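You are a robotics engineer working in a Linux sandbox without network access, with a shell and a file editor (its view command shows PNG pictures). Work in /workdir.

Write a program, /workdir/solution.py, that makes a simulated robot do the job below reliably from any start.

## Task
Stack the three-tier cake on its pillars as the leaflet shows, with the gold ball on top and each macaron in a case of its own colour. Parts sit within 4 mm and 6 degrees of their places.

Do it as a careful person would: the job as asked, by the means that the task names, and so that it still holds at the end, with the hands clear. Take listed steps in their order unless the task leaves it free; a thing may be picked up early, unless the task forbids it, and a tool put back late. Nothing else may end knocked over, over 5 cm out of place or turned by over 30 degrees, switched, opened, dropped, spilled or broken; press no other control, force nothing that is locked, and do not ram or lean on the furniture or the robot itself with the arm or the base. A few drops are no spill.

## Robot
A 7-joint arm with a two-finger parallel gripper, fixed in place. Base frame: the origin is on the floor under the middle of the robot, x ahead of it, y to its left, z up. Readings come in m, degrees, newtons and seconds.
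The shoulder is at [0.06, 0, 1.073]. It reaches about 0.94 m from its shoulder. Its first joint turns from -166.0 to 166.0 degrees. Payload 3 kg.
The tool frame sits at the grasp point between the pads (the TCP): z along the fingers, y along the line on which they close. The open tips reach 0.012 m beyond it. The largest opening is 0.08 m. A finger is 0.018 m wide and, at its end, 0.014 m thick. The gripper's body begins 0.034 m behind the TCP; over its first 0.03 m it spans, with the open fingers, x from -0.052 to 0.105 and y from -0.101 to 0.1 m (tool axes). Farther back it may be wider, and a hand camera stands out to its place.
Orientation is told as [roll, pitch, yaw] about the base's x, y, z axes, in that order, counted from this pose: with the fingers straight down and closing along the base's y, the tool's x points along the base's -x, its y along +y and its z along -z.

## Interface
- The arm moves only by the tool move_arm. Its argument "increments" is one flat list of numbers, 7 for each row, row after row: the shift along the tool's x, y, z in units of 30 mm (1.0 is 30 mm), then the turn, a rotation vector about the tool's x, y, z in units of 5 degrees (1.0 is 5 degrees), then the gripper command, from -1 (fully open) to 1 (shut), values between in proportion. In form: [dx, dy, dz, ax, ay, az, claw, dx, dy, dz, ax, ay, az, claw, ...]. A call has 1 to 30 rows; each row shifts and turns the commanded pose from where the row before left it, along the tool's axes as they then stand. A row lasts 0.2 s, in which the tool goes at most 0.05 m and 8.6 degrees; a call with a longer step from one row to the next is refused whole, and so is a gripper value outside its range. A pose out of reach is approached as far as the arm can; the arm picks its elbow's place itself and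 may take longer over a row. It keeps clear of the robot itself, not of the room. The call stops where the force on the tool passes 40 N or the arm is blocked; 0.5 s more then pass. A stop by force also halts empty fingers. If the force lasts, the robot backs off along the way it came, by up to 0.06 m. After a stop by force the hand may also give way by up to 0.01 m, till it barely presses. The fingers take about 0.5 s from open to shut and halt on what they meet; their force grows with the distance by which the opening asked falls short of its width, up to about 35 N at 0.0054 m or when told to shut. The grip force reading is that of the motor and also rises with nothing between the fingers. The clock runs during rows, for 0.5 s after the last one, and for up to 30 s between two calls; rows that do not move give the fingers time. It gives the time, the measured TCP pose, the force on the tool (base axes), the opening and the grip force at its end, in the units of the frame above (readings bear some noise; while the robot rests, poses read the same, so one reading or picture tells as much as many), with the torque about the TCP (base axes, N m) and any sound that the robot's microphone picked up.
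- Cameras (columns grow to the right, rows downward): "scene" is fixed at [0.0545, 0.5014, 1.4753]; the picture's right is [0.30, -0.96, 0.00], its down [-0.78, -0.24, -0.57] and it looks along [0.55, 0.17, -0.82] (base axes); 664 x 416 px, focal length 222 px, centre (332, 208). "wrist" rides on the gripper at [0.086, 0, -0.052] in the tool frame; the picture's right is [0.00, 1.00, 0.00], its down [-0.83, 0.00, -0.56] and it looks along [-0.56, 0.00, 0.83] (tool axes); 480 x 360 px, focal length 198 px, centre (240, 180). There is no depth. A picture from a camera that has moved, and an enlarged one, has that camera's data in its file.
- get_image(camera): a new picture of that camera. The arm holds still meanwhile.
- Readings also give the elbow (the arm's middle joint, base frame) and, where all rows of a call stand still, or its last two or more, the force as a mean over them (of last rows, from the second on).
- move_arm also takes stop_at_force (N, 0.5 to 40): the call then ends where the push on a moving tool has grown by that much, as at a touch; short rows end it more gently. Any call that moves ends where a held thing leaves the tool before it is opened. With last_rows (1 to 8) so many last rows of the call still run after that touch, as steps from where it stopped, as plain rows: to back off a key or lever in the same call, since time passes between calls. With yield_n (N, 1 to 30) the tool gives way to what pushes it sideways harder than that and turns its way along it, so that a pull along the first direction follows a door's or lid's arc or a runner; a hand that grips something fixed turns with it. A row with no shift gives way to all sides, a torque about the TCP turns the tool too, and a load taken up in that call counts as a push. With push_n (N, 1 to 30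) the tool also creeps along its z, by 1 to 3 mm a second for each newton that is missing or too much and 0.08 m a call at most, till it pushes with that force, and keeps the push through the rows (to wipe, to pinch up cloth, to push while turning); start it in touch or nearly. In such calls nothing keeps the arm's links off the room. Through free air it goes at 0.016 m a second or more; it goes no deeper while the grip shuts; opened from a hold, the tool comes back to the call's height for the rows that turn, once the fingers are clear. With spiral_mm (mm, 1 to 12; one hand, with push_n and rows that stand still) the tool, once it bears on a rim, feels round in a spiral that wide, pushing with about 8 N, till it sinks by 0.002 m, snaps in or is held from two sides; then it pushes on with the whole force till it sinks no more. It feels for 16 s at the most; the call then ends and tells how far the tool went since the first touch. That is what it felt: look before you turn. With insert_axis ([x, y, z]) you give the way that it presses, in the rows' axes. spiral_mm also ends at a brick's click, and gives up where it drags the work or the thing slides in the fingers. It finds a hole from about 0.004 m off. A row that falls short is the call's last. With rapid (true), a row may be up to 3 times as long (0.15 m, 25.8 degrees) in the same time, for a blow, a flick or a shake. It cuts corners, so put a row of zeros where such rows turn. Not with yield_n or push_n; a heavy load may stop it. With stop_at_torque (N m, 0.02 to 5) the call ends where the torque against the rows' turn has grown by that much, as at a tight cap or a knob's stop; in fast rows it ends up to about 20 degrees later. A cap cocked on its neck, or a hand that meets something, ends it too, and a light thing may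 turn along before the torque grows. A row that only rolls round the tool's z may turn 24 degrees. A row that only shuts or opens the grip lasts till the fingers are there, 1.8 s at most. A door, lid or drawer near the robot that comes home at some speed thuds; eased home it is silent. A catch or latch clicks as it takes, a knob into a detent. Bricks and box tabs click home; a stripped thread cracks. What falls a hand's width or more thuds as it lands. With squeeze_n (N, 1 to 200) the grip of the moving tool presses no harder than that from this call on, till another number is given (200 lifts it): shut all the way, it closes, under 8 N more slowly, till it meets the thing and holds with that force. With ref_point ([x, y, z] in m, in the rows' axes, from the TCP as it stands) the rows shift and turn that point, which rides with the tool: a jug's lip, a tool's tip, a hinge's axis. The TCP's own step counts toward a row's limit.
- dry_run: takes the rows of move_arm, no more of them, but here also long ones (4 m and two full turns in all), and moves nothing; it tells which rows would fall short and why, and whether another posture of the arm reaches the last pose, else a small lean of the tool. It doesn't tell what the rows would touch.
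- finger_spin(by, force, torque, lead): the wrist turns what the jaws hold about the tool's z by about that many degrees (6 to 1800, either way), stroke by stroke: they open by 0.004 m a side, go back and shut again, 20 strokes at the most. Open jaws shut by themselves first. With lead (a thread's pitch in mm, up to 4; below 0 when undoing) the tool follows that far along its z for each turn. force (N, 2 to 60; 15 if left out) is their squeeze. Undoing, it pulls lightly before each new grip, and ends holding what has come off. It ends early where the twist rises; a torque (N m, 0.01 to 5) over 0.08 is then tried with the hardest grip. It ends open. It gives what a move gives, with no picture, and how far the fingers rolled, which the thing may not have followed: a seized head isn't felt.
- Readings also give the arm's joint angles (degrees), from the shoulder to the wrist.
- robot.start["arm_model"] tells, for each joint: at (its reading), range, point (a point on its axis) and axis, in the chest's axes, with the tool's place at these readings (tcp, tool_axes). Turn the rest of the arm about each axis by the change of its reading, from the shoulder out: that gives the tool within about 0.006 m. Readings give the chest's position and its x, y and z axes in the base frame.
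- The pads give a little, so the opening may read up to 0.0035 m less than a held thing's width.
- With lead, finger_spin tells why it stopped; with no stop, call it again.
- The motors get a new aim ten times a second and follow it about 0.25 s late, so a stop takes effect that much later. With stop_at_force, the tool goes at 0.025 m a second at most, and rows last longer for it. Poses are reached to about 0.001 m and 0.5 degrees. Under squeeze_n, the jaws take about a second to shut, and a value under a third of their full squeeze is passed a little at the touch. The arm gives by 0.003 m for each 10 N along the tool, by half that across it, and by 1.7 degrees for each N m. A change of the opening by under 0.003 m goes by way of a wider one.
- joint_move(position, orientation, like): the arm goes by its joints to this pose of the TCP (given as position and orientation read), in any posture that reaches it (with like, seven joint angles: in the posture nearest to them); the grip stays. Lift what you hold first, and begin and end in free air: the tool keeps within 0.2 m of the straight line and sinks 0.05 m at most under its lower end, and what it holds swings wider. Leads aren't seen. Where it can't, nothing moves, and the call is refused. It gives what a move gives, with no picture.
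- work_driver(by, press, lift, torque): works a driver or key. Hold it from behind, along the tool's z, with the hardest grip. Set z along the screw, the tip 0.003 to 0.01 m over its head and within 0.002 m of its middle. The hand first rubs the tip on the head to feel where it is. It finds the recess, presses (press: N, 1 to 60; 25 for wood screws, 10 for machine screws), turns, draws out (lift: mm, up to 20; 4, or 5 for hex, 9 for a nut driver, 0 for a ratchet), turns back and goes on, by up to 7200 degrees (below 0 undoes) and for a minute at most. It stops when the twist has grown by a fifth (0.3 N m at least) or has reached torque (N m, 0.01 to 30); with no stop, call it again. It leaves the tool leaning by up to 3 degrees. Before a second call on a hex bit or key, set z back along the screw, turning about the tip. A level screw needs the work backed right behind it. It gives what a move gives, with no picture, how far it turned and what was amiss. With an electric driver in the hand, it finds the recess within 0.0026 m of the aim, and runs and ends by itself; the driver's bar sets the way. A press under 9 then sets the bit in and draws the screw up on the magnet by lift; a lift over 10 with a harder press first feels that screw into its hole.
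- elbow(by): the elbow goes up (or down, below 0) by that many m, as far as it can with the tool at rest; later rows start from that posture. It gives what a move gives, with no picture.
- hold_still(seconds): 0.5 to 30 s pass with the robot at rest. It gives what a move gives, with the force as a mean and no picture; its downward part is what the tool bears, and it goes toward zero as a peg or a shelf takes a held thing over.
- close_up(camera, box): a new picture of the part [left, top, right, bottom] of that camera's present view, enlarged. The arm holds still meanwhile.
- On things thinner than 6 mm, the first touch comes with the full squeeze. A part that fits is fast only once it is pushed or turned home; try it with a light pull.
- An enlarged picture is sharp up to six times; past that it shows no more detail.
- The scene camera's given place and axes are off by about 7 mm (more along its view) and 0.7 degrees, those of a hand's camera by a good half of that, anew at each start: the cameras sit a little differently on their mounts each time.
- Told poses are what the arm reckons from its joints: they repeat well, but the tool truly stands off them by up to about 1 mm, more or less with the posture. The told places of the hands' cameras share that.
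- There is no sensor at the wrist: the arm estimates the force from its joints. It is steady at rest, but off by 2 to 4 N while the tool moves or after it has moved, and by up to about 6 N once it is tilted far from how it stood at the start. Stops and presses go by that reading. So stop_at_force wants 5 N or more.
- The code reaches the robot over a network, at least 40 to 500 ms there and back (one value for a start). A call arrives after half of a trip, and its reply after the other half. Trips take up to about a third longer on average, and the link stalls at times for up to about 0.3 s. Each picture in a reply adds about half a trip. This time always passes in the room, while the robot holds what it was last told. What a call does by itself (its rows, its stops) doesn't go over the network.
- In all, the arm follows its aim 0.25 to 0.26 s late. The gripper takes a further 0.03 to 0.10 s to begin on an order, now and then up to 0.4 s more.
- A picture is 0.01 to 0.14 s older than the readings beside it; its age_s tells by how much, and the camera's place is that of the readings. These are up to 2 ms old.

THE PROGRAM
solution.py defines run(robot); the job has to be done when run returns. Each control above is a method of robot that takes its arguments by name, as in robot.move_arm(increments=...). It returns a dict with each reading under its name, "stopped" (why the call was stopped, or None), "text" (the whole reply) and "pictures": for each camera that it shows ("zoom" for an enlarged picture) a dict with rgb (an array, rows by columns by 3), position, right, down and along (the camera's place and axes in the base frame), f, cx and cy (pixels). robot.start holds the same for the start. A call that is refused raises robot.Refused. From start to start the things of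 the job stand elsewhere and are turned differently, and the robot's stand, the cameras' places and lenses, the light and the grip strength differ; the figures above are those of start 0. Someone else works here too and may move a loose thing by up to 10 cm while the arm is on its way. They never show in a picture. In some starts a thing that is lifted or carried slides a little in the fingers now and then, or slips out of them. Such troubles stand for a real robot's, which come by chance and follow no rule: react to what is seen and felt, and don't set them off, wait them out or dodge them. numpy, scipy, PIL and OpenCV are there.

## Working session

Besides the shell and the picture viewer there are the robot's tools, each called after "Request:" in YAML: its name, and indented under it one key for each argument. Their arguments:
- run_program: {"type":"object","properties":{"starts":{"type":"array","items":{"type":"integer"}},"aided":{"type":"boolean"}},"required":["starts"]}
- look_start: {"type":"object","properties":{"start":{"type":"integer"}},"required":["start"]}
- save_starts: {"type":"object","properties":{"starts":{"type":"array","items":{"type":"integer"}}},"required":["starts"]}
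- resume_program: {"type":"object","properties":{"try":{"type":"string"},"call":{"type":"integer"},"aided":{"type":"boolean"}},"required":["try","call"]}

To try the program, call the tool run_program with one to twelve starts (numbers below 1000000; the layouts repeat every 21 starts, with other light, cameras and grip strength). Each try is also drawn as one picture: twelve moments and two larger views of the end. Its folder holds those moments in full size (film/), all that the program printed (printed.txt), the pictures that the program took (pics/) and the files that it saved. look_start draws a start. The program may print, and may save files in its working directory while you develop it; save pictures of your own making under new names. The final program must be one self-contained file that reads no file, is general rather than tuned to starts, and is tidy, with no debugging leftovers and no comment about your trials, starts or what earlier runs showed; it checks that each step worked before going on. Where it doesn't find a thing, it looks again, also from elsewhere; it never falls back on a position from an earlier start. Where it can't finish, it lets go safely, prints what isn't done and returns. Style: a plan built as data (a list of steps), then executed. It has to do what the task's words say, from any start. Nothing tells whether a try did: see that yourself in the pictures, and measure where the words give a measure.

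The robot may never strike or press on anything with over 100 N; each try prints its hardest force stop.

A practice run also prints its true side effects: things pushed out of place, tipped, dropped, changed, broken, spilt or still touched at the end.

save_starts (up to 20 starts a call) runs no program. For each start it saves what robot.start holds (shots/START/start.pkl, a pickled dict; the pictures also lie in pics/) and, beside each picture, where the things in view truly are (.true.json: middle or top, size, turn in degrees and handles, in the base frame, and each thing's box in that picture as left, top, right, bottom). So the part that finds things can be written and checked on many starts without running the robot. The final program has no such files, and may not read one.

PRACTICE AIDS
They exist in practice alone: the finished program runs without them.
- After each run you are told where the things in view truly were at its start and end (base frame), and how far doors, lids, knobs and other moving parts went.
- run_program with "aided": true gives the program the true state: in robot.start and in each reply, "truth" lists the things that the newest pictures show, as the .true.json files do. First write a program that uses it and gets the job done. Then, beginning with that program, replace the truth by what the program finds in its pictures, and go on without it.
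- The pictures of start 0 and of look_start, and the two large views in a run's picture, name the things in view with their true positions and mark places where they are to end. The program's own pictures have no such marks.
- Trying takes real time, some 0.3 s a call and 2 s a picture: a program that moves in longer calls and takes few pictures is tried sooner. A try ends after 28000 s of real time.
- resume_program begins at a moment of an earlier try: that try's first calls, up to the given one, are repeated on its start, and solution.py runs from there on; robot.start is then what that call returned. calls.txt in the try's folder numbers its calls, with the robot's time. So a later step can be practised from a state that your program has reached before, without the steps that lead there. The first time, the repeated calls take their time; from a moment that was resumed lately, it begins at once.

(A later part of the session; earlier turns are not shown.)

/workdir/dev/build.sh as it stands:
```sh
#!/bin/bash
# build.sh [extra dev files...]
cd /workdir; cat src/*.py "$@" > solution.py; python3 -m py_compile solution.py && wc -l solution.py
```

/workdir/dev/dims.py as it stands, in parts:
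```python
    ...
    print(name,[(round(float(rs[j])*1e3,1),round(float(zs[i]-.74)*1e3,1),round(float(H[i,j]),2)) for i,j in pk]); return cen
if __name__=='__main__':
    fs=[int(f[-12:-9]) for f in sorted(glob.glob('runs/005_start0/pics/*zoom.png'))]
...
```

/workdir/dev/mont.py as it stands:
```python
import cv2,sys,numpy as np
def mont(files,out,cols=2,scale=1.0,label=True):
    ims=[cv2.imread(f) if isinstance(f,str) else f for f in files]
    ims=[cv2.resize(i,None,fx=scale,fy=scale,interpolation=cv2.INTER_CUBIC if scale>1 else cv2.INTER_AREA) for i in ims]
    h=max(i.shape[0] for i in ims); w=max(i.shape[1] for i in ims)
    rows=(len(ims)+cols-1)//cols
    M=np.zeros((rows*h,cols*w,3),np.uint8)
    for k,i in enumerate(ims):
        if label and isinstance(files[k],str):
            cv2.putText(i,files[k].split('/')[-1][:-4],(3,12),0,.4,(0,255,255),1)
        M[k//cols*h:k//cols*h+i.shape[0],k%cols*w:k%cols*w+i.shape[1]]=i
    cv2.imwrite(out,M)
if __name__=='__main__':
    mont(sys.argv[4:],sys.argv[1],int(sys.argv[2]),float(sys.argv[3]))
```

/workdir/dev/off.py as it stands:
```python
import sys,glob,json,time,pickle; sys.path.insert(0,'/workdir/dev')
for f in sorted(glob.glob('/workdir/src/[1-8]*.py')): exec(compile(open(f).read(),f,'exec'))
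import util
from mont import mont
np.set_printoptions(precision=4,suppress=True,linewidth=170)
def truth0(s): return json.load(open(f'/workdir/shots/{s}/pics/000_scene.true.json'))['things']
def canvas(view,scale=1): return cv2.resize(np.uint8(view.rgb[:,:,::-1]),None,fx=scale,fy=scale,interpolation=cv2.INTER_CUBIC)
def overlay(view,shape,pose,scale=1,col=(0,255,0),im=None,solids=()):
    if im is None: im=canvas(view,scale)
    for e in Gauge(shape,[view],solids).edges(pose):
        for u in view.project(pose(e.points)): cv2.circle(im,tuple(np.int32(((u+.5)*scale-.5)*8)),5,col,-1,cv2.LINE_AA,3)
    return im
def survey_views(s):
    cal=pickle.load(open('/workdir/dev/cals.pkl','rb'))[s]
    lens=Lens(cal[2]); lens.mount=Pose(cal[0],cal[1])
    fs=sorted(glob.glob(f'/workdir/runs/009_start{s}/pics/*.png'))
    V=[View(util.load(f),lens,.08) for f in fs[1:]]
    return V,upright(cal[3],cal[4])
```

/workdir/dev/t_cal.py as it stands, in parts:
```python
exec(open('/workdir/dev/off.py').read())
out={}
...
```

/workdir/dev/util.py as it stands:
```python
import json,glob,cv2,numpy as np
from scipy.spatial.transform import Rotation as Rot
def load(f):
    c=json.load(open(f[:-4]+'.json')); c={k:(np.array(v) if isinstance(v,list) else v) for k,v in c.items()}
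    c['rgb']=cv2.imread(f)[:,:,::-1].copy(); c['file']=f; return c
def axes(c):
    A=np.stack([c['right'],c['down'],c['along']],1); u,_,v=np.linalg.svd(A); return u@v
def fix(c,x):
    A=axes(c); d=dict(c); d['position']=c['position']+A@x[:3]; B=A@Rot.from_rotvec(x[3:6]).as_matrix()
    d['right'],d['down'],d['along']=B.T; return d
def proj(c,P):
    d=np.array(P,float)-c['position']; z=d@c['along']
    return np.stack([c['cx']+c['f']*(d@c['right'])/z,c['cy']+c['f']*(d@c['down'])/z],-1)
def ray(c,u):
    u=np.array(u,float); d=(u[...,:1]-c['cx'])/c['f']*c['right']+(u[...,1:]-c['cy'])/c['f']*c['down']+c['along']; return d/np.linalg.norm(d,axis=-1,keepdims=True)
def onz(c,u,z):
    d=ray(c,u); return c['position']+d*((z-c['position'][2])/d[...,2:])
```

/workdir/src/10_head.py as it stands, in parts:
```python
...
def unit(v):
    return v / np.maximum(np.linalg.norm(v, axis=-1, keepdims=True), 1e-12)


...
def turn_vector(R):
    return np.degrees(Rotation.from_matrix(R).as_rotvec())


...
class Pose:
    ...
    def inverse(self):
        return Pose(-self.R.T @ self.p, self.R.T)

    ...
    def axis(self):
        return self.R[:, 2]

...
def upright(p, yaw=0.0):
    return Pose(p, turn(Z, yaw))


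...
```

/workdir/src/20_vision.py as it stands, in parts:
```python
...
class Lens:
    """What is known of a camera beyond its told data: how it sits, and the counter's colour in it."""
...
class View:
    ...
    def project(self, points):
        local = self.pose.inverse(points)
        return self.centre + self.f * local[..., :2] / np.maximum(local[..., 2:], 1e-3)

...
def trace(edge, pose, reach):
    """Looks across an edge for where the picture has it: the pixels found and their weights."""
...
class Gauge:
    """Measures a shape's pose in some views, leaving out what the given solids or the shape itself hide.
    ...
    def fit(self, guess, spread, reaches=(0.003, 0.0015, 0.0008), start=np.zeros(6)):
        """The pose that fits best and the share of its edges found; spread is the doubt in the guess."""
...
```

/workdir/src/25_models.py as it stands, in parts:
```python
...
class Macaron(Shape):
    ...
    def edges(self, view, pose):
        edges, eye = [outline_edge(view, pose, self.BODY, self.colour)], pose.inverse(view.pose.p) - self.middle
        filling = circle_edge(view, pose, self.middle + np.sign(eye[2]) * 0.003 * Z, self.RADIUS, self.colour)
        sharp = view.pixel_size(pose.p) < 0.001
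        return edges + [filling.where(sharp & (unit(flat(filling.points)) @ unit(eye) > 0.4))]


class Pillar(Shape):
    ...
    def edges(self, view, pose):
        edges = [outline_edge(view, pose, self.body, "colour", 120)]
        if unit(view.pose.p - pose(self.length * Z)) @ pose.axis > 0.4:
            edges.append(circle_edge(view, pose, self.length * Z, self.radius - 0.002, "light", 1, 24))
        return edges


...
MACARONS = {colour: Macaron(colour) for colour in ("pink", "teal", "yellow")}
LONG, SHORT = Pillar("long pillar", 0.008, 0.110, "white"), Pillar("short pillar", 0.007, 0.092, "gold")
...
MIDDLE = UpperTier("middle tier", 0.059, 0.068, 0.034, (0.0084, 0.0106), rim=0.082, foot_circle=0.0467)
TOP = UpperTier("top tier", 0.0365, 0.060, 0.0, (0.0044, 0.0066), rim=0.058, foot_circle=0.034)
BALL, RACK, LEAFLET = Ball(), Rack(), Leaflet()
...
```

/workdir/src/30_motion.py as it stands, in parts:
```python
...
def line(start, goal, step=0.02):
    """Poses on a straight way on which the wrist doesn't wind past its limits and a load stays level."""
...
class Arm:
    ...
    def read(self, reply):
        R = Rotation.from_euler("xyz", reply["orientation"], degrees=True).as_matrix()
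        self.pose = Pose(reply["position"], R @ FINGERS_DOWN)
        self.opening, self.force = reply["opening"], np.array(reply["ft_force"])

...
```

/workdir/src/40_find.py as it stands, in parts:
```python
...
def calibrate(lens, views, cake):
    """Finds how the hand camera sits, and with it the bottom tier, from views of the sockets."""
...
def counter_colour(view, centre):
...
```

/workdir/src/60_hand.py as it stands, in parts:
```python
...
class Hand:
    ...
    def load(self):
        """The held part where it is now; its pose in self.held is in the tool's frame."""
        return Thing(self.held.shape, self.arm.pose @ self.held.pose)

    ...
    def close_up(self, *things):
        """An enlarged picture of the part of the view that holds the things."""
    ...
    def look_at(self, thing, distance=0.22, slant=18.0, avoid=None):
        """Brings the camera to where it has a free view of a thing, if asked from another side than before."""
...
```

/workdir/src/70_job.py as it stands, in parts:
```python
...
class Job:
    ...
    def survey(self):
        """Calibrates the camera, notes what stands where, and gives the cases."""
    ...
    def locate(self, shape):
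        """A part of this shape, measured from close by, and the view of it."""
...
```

```bash
cd /workdir; ls runs/010_start3/pics/*.png | xargs -n1 basename | tr '\n' ' '; echo; sed -n '1,12p' runs/010_start3/calls.txt | cut -c1-200; grep -n -i "shut\|squeeze" runs/010_start3/calls.txt | head -3 | cut -c1-250
```

```text
000_scene.png 000_wrist.png 003_wrist.png 004_zoom.png 008_zoom.png 011_zoom.png 015_zoom.png 019_zoom.png 022_zoom.png 026_zoom.png 030_wrist.png 033_wrist.png 037_wrist.png 040_wrist.png 044_wrist.png 048_wrist.png 049_zoom.png 054_zoom.png 061_zoom.png 065_zoom.png 066_zoom.png 077_zoom.png 081_wrist.png 082_zoom.png 086_zoom.png 093_zoom.png 096_zoom.png 097_zoom.png 108_zoom.png 112_wrist.png 113_zoom.png 117_zoom.png 123_zoom.png 127_zoom.png 128_zoom.png 138_zoom.png 142_wrist.png 143_zoom.png 147_zoom.png 153_zoom.png 160_wrist.png 161_zoom.png 164_wrist.png 165_zoom.png 170_zoom.png 175_zoom.png 179_zoom.png 180_zoom.png 190_zoom.png 193_wrist.png 194_zoom.png 198_zoom.png 204_zoom.png 208_zoom.png 210_zoom.png 219_zoom.png 223_wrist.png 224_zoom.png 228_zoom.png 233_zoom.png 237_zoom.png 238_zoom.png 247_zoom.png 251_wrist.png 252_zoom.png 256_zoom.png 261_zoom.png 265_zoom.png 266_zoom.png 275_zoom.png 279_wrist.png 280_zoom.png 284_zoom.png 289_zoom.png 293_zoom.png 294_zoom.png 298_zoom.png 299_zoom.png 309_zoom.png 312_wrist.png 313_zoom.png 317_zoom.png 323_zoom.png 326_zoom.png 327_zoom.png 331_zoom.png 332_zoom.png 336_zoom.png 337_zoom.png 347_wrist.png 348_zoom.png 352_zoom.png 358_zoom.png 361_zoom.png 362_zoom.png 369_wrist.png 373_wrist.png 376_wrist.png 379_wrist.png 382_wrist.png 385_wrist.png 388_wrist.png 392_wrist.png 395_wrist.png 398_wrist.png 401_wrist.png 404_wrist.png 
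1 0.3 s dry_run
2 2.9 s move_arm
3 3.1 s get_image
4 3.5 s close_up
5 3.8 s dry_run
6 6.3 s move_arm
7 6.5 s close_up
8 6.7 s dry_run
9 9.3 s move_arm
10 9.5 s close_up
11 9.7 s dry_run
12 13.4 s move_arm
```

```bash
cd /workdir; cat > /tmp/a1.py <<'E'
exec(open('/workdir/dev/off.py').read())
P=lambda n:util.load(glob.glob(f'/workdir/runs/010_start3/pics/{n:03d}_*.png')[0])
lens=Lens(np.median(P(3)['rgb'].reshape(-1,3),axis=0))
cake=upright([.5024,.3328,.74],-0.1)
lens.white=counter_colour(View(P(3),lens,.08),cake.p)
cake=calibrate(lens,[View(P(n),lens,.08) for n in (8,11,15,19,22,26)],cake)
print(cake.p,lens.mount.p,turn_vector(lens.mount.R))
pickle.dump((lens.white,lens.mount.p,lens.mount.R,cake.p,cake.yaw),open('/tmp/cal10.pkl','wb'))
ims=[]
for n in (233,261,289):
    v=View(P(n),lens,.0155)
    tool=v.tool
    guess=Pose(tool.p+tool.R@[0,0,.0932],np.eye(3))
    g=Gauge(LONG,[v],frame=tool.R)
    pose,sup=g.fit(guess,LONG.play)
    print(n,sup,tool.inverse(pose(LONG.middle))*1e3,np.degrees(np.arcsin(tool.R.T@pose.axis))[:2], 'tool lean',np.degrees(np.arcsin(tool.axis[:2])),v.f)
    pose2,sup=g.fit(guess,(2,1,4,.1,.1,1))
    print(n,sup,tool.inverse(pose2(LONG.middle))*1e3)
    for e in g.edges(pose2):
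        found,w,size=trace(e,pose2,.0008)
        d=np.sum((found-v.project(pose2(e.points)))*e.normals,axis=1)*size*1e3
        print(e.channel,[(int(p[2]*1e3),round(float(x),2)) for p,x,ww in zip(e.points,d,w) if ww>.3][::3])
    ims.append(overlay(v,LONG,pose2,2))
cv2.imwrite('/tmp/m.png',np.hstack(ims[:2]))
E
python3 /tmp/a1.py
```

```text
[0.5024 0.3328 0.74  ] [-0.0003 -0.0036  0.0017] [-0.5054  0.2113 -0.1768]
233 0.4507042253521127 [20.6229 -0.0121 47.8549] [16.0723  0.1682] tool lean [-5.4268 21.5837] 556.1
233 0.2727272727272727 [20.4076 -0.2168 43.1089]
colour [(108, -0.3), (108, -0.48), (101, 0.11)]
light [(110, 0.09)]
261 0.8877551020408163 [ 1.4813 -0.4728 37.5027] [1.9916 0.4725] tool lean [-0.1909 -0.1274] 347.9
261 0.898989898989899 [-0.6161 -0.6883 38.6819]
colour [(108, -0.35), (110, 0.3), (110, -0.01), (110, -0.19), (110, -0.88), (107, 0.19), (71, -0.2), (64, -0.1), (57, -0.0), (50, 0.04), (44, 0.1), (37, 0.21), (30, 0.22), (23, 0.2), (17, 0.32), (10, 0.33), (3, 0.29), (2, 0.01), (2, -0.33), (2, -0.26), (7, -0.09), (14, -0.04), (21, 0.02), (28, 0.12), (34, 0.2), (41, 0.31), (48, 0.37), (55, 0.43), (70, 0.64), (82, 0.43)]
289 0.9693877551020408 [ 1.1157 -0.3746 37.8428] [1.9069 0.1081] tool lean [0.1511 0.1696] 347.9
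289 0.9292929292929293 [ 0.3808 -0.3634 38.5558]
colour [(108, -0.73), (109, -0.07), (110, 0.01), (110, 0.04), (110, 0.01), (108, -0.15), (75, 0.25), (69, 0.19), (62, 0.05), (55, 0.05), (48, 0.03), (42, 0.07), (35, 0.07), (28, 0.04), (21, 0.0), (15, 0.02), (8, 0.02), (2, -0.19), (2, -0.8), (2, -0.7), (3, -0.09), (9, 0.03), (16, 0.02), (23, 0.07), (30, 0.13), (36, 0.08), (43, 0.16), (50, 0.08), (57, 0.24), (63, 0.07), (70, -0.04), (77, -0.01)]
```

View /tmp/m.png

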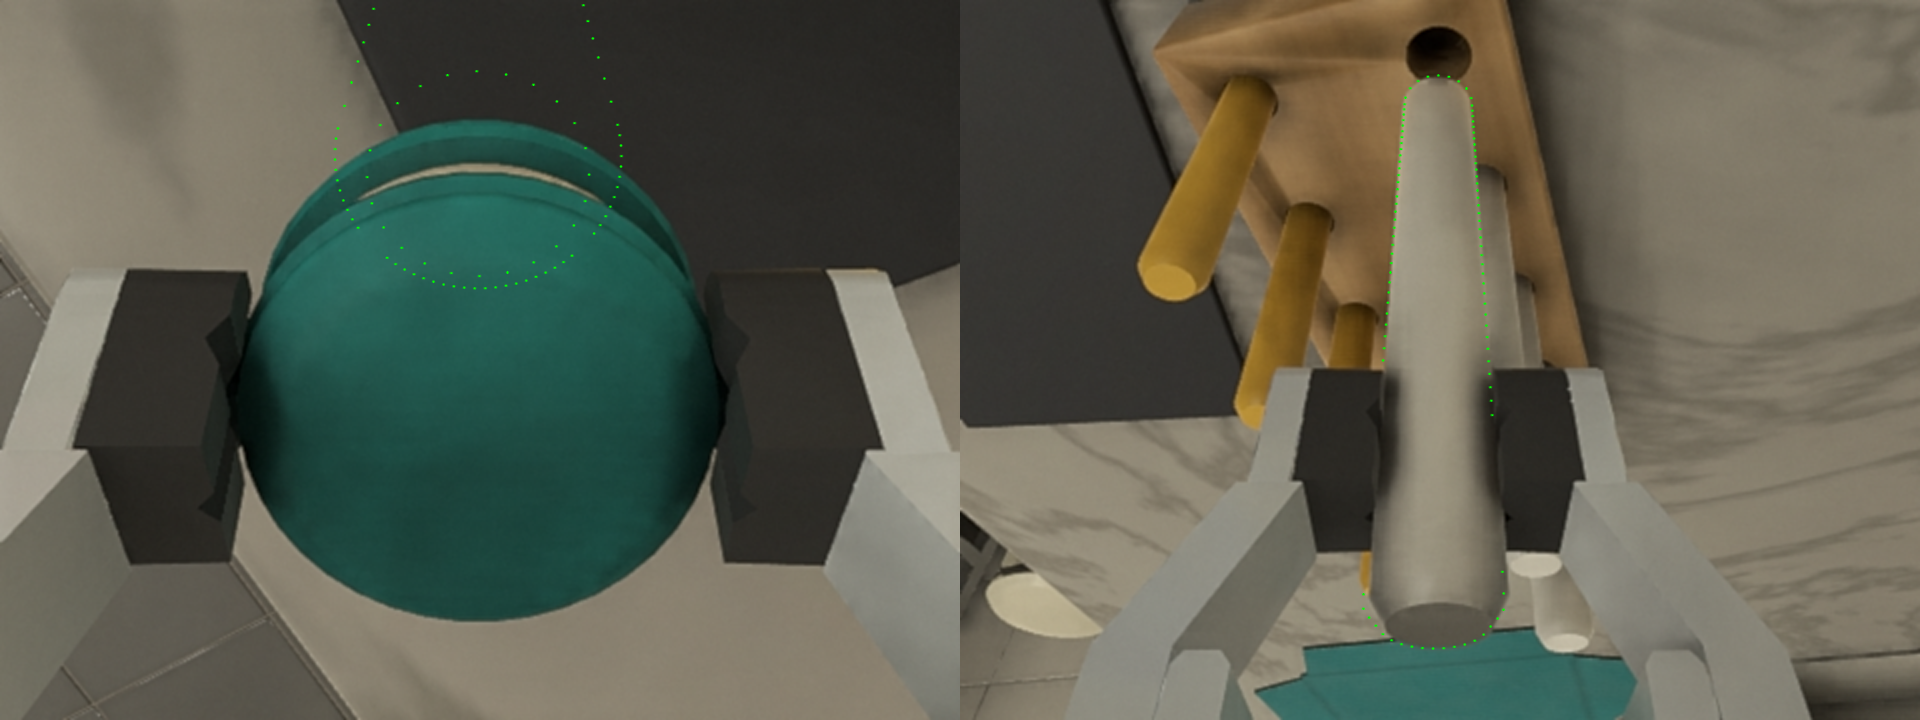

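```bash
cd /workdir; cat > /tmp/explore.py <<'E'

def run(robot):
    import pickle
    job=Job(robot); job.survey(); out=[]
    sc=job.scene; h=job.hand
    def shot(tag,thing):
        v=h.close_up(thing); out.append((tag,np.uint8(v.rgb),v.told.p,v.told.R,v.f,v.centre,thing.pose.p,thing.pose.R))
    for shape,dist in ((MACARONS['teal'],.11),(MACARONS['pink'],.11),(BALL,.12),(LONG,.15),(SHORT,.14),(MIDDLE,.17),(TOP,.14)):
        try:
            thing,view=job.locate(shape)
            for slant in (45,78):
                try:
                    h.look_at(thing,dist,slant); shot(f'{shape.name} {slant}',thing)
                except NoWay: print('noway',shape.name,slant)
        except Trouble as e: print(shape.name,e)
    pickle.dump((out,h.lens.white,h.lens.mount.p,h.lens.mount.R),open('shots.pkl','wb'))
E
dev/build.sh /tmp/explore.py
```

```text
1553 solution.py
```

Request:
run_program:
  starts: [0,5]
  aided: true

```text
start 0: the program ran to its end; ended at 147 s after 110 calls; force stops 0; side effects: none; picture: runs/011_start0/film.png
truly, at the start (base frame, m): middle tier middle [0.128, 0.736, 0.774], turned -84.0 degrees; top tier middle [0.028, 0.561, 0.77], turned -46.0 degrees; long pillar middle [0.562, 0.398, 0.801], turned 130.0 degrees; long pillar middle [0.592, 0.363, 0.801], turned 130.0 degrees; long pillar middle [0.621, 0.327, 0.801], turned 130.0 degrees; long pillar middle [0.65, 0.292, 0.801], turned 130.0 degrees; short pillar middle [0.521, 0.363, 0.792], turned 130.0 degrees; short pillar middle [0.55, 0.328, 0.792], turned 130.0 degrees; short pillar middle [0.58, 0.293, 0.792], turned 130.0 degrees; short pillar middle [0.609, 0.257, 0.792], turned 130.0 degrees; chocolate ball middle [0.614, 0.144, 0.754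], turned -108.0 degrees; teal macaron middle [0.689, 0.448, 0.752], turned 0.0 degrees; yellow macaron middle [0.441, 0.227, 0.757], turned -146.0 degrees; pink macaron middle [0.554, -0.008, 0.752], turned -42.0 degrees; teal macaron middle [0.458, 0.058, 0.752], turned -159.0 degrees; yellow macaron middle [0.77, 0.293, 0.752], turned -140.0 degrees
truly, at the end (base frame, m): middle tier middle [0.128, 0.736, 0.774], turned -84.0 degrees; top tier middle [0.028, 0.561, 0.77], turned -46.0 degrees; long pillar middle [0.562, 0.398, 0.801], turned 130.0 degrees; long pillar middle [0.592, 0.363, 0.801], turned 130.0 degrees; long pillar middle [0.621, 0.327, 0.801], turned 130.0 degrees; long pillar middle [0.65, 0.292, 0.801], turned 130.0 degrees; short pillar middle [0.521, 0.363, 0.792], turned 130.0 degrees; short pillar middle [0.55, 0.328, 0.792], turned 130.0 degrees; short pillar middle [0.58, 0.293, 0.792], turned 130.0 degrees; short pillar middle [0.609, 0.257, 0.792], turned 130.0 degrees; teal macaron middle [0.689, 0.448, 0.752], turned 0.0 degrees; pink macaron middle [0.554, -0.008, 0.752], turned -42.0 degrees; teal macaron middle [0.458, 0.058, 0.752], turned -159.0 degrees; yellow macaron middle [0.77, 0.293, 0.752], turned -140.0 degrees; bottom tier middle [0.325, 0.438, 0.776], turned -45.0 degrees

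start 5: the program ran to its end; ended at 152 s after 107 calls; force stops 0; side effects: none; picture: runs/011_start5/film.png
truly, at the start (base frame, m): middle tier middle [0.139, 0.72, 0.774], turned -39.0 degrees; top tier middle [0.006, 0.588, 0.77], turned 12.0 degrees; long pillar middle [0.569, 0.374, 0.801], turned 135.0 degrees; long pillar middle [0.602, 0.342, 0.801], turned 135.0 degrees; long pillar middle [0.634, 0.309, 0.801], turned 135.0 degrees; long pillar middle [0.667, 0.276, 0.801], turned 135.0 degrees; short pillar middle [0.531, 0.336, 0.792], turned 135.0 degrees; short pillar middle [0.564, 0.303, 0.792], turned 135.0 degrees; short pillar middle [0.596, 0.271, 0.792], turned 135.0 degrees; short pillar middle [0.629, 0.238, 0.792], turned 135.0 degrees; chocolate ball middle [0.582, 0.224, 0.751], turned 10.0 degrees; teal macaron middle [0.75, 0.399, 0.752], turned 50.0 degrees; yellow macaron middle [0.36, 0.214, 0.755], turned 143.0 degrees; pink macaron middle [0.741, 0.165, 0.752], turned 39.0 degrees; teal macaron middle [0.437, 0.272, 0.757], turned 97.0 degrees; yellow macaron middle [0.803, 0.346, 0.752], turned -111.0 degrees
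truly, at the end (base frame, m): middle tier middle [0.139, 0.72, 0.774], turned -39.0 degrees; top tier middle [0.006, 0.588, 0.77], turned 12.0 degrees; long pillar middle [0.569, 0.374, 0.801], turned 135.0 degrees; long pillar middle [0.602, 0.342, 0.801], turned 135.0 degrees; long pillar middle [0.634, 0.309, 0.801], turned 135.0 degrees; long pillar middle [0.667, 0.276, 0.801], turned 135.0 degrees; short pillar middle [0.531, 0.336, 0.792], turned 135.0 degrees; short pillar middle [0.564, 0.303, 0.792], turned 135.0 degrees; short pillar middle [0.596, 0.271, 0.792], turned 135.0 degrees; short pillar middle [0.629, 0.238, 0.792], turned 135.0 degrees; chocolate ball middle [0.582, 0.224, 0.751], turned 10.0 degrees; teal macaron middle [0.75, 0.399, 0.752], turned 50.0 degrees; yellow macaron middle [0.36, 0.214, 0.755], turned 143.0 degrees; pink macaron middle [0.741, 0.165, 0.752], turned 39.0 degrees; teal macaron middle [0.437, 0.272, 0.757], turned 97.0 degrees; yellow macaron middle [0.803, 0.346, 0.752], turned -111.0 degrees
```

```bash
cd /workdir; cat runs/011_start0/printed.txt runs/011_start5/printed.txt; python3 - <<'E'
import pickle,cv2,numpy as np
out=pickle.load(open('runs/011_start0/shots.pkl','rb'))[0]
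print([o[0] for o in out])
ims=[o[1][:,:,::-1] for o in out]
while len(ims)%4: ims.append(ims[0]*0)
cv2.imwrite('/tmp/m.png',np.vstack([np.hstack(ims[i:i+4]) for i in range(0,len(ims),4)]))
E
```

```text
['teal macaron 45', 'teal macaron 78', 'pink macaron 45', 'pink macaron 78', 'gold ball 45', 'gold ball 78', 'long pillar 45', 'long pillar 78', 'short pillar 45', 'short pillar 78', 'middle tier 45', 'middle tier 78', 'top tier 45', 'top tier 78']
```

View /tmp/m.png

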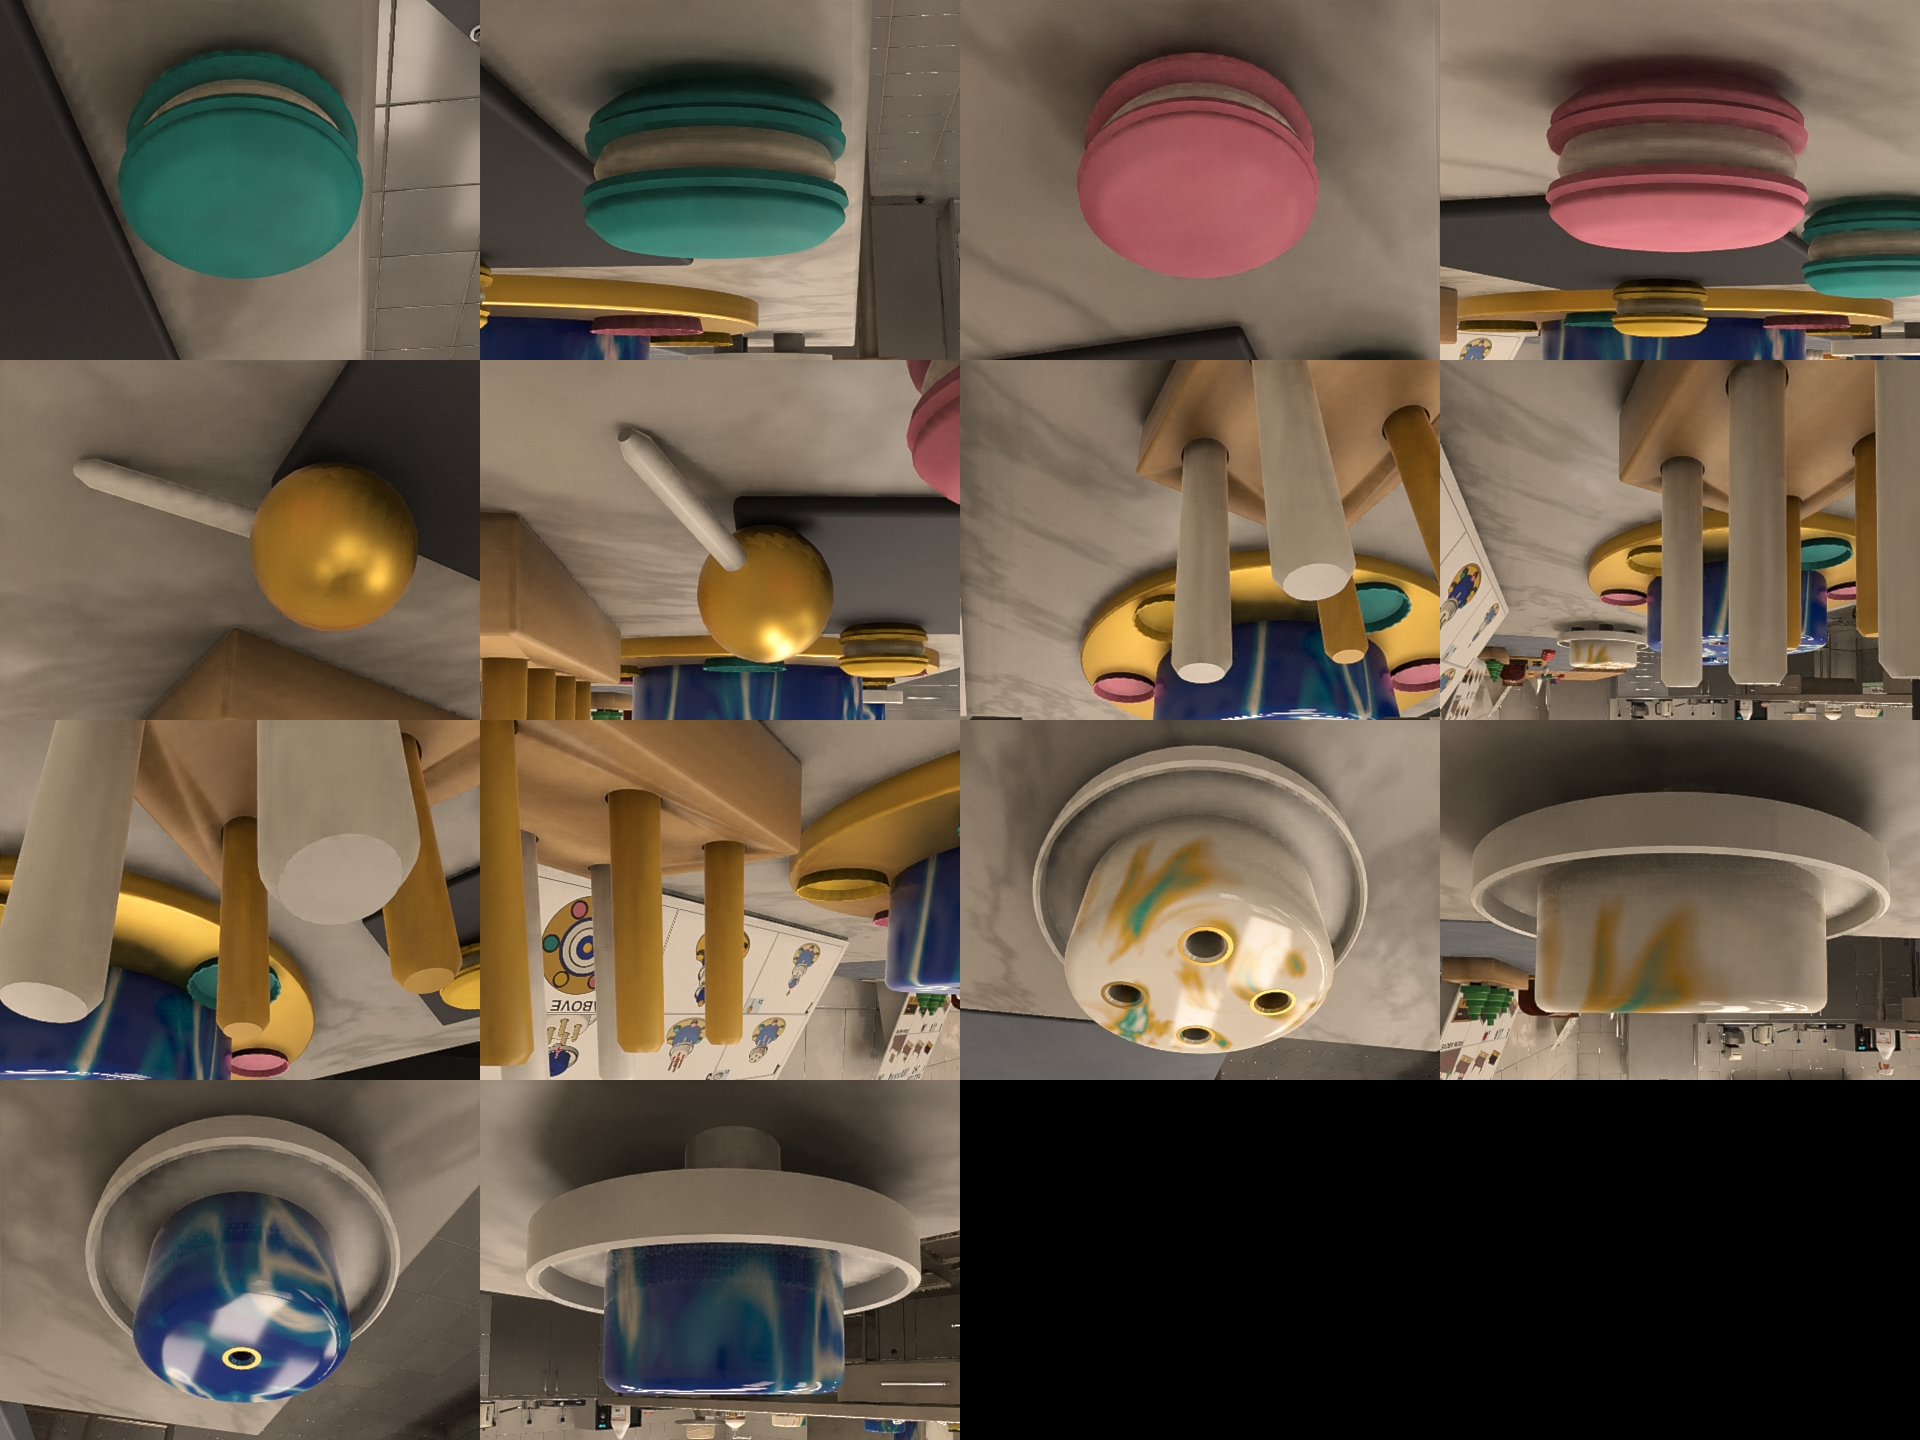

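```bash
cd /workdir; cat > /tmp/a2.py <<'E'
exec(open('/workdir/dev/off.py').read())
def loadshots(d):
    out,white,mp,mR=pickle.load(open(d+'/shots.pkl','rb'))
    lens=Lens(white); lens.mount=Pose(mp,mR); V={}
    for tag,rgb,p,R,f,c,tp,tR in out:
        V[tag]=(View(dict(rgb=rgb,position=p,right=R[:,0],down=R[:,1],along=R[:,2],f=f,cx=c[0]+.5,cy=c[1]+.5),lens,.08),Pose(tp,tR))
    return V
def section(v,p,rx,z0,z1,px=20):
    side=unit(np.cross(Z,v.pose.p-p))
    xs=np.arange(-rx,rx,1/px)/1e3; zs=np.arange(z1,z0,-1/px)/1e3
    pts=p+xs[None,:,None]*side+zs[:,None,None]*Z
    im=cv2.remap(np.uint8(np.clip(v.rgb[:,:,::-1]*1.4,0,255)),np.float32(v.project(pts)),None,cv2.INTER_CUBIC)
    for x in range(-int(rx),int(rx)+1):
        if x%5==0:
            cv2.line(im,(int((x+rx)*px),0),(int((x+rx)*px),im.shape[0]),(255,255,255),1); cv2.putText(im,str(x),(int((x+rx)*px)+2,12),0,.45,(0,255,255))
    for z in range(int(z0),int(z1)+1):
        if z%2==0:
            cv2.line(im,(0,int((z1-z)*px)),(im.shape[1],int((z1-z)*px)),(200,200,200),1); cv2.putText(im,str(z),(0,int((z1-z)*px)-2),0,.45,(0,255,255))
    return im
if __name__=='__main__':
    V=loadshots('runs/011_start0')
    v,pose=V['pink macaron 78']; print(pose.p,v.pose.p)
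    a=section(v,np.array([*pose.p[:2],.74]),24,-2,28)
    v,pose=V['long pillar 78']; print(pose.p,v.pose.p)
    b=section(v,np.array([*pose.p[:2],.746]),12,85,115)
    v,pose=V['short pillar 78']; print(pose.p,v.pose.p)
    c=section(v,np.array([*pose.p[:2],.746]),12,67,97)
    cv2.imwrite('/tmp/m.png',np.hstack([a,b,c]))
E
python3 /tmp/a2.py
```

```text
[ 0.5534 -0.0094  0.7426] [ 0.6221 -0.1429  0.7837]
[0.5639 0.397  0.7448] [0.6936 0.342  0.8583]
[0.5223 0.362  0.7439] [0.5442 0.1748 0.8261]
```

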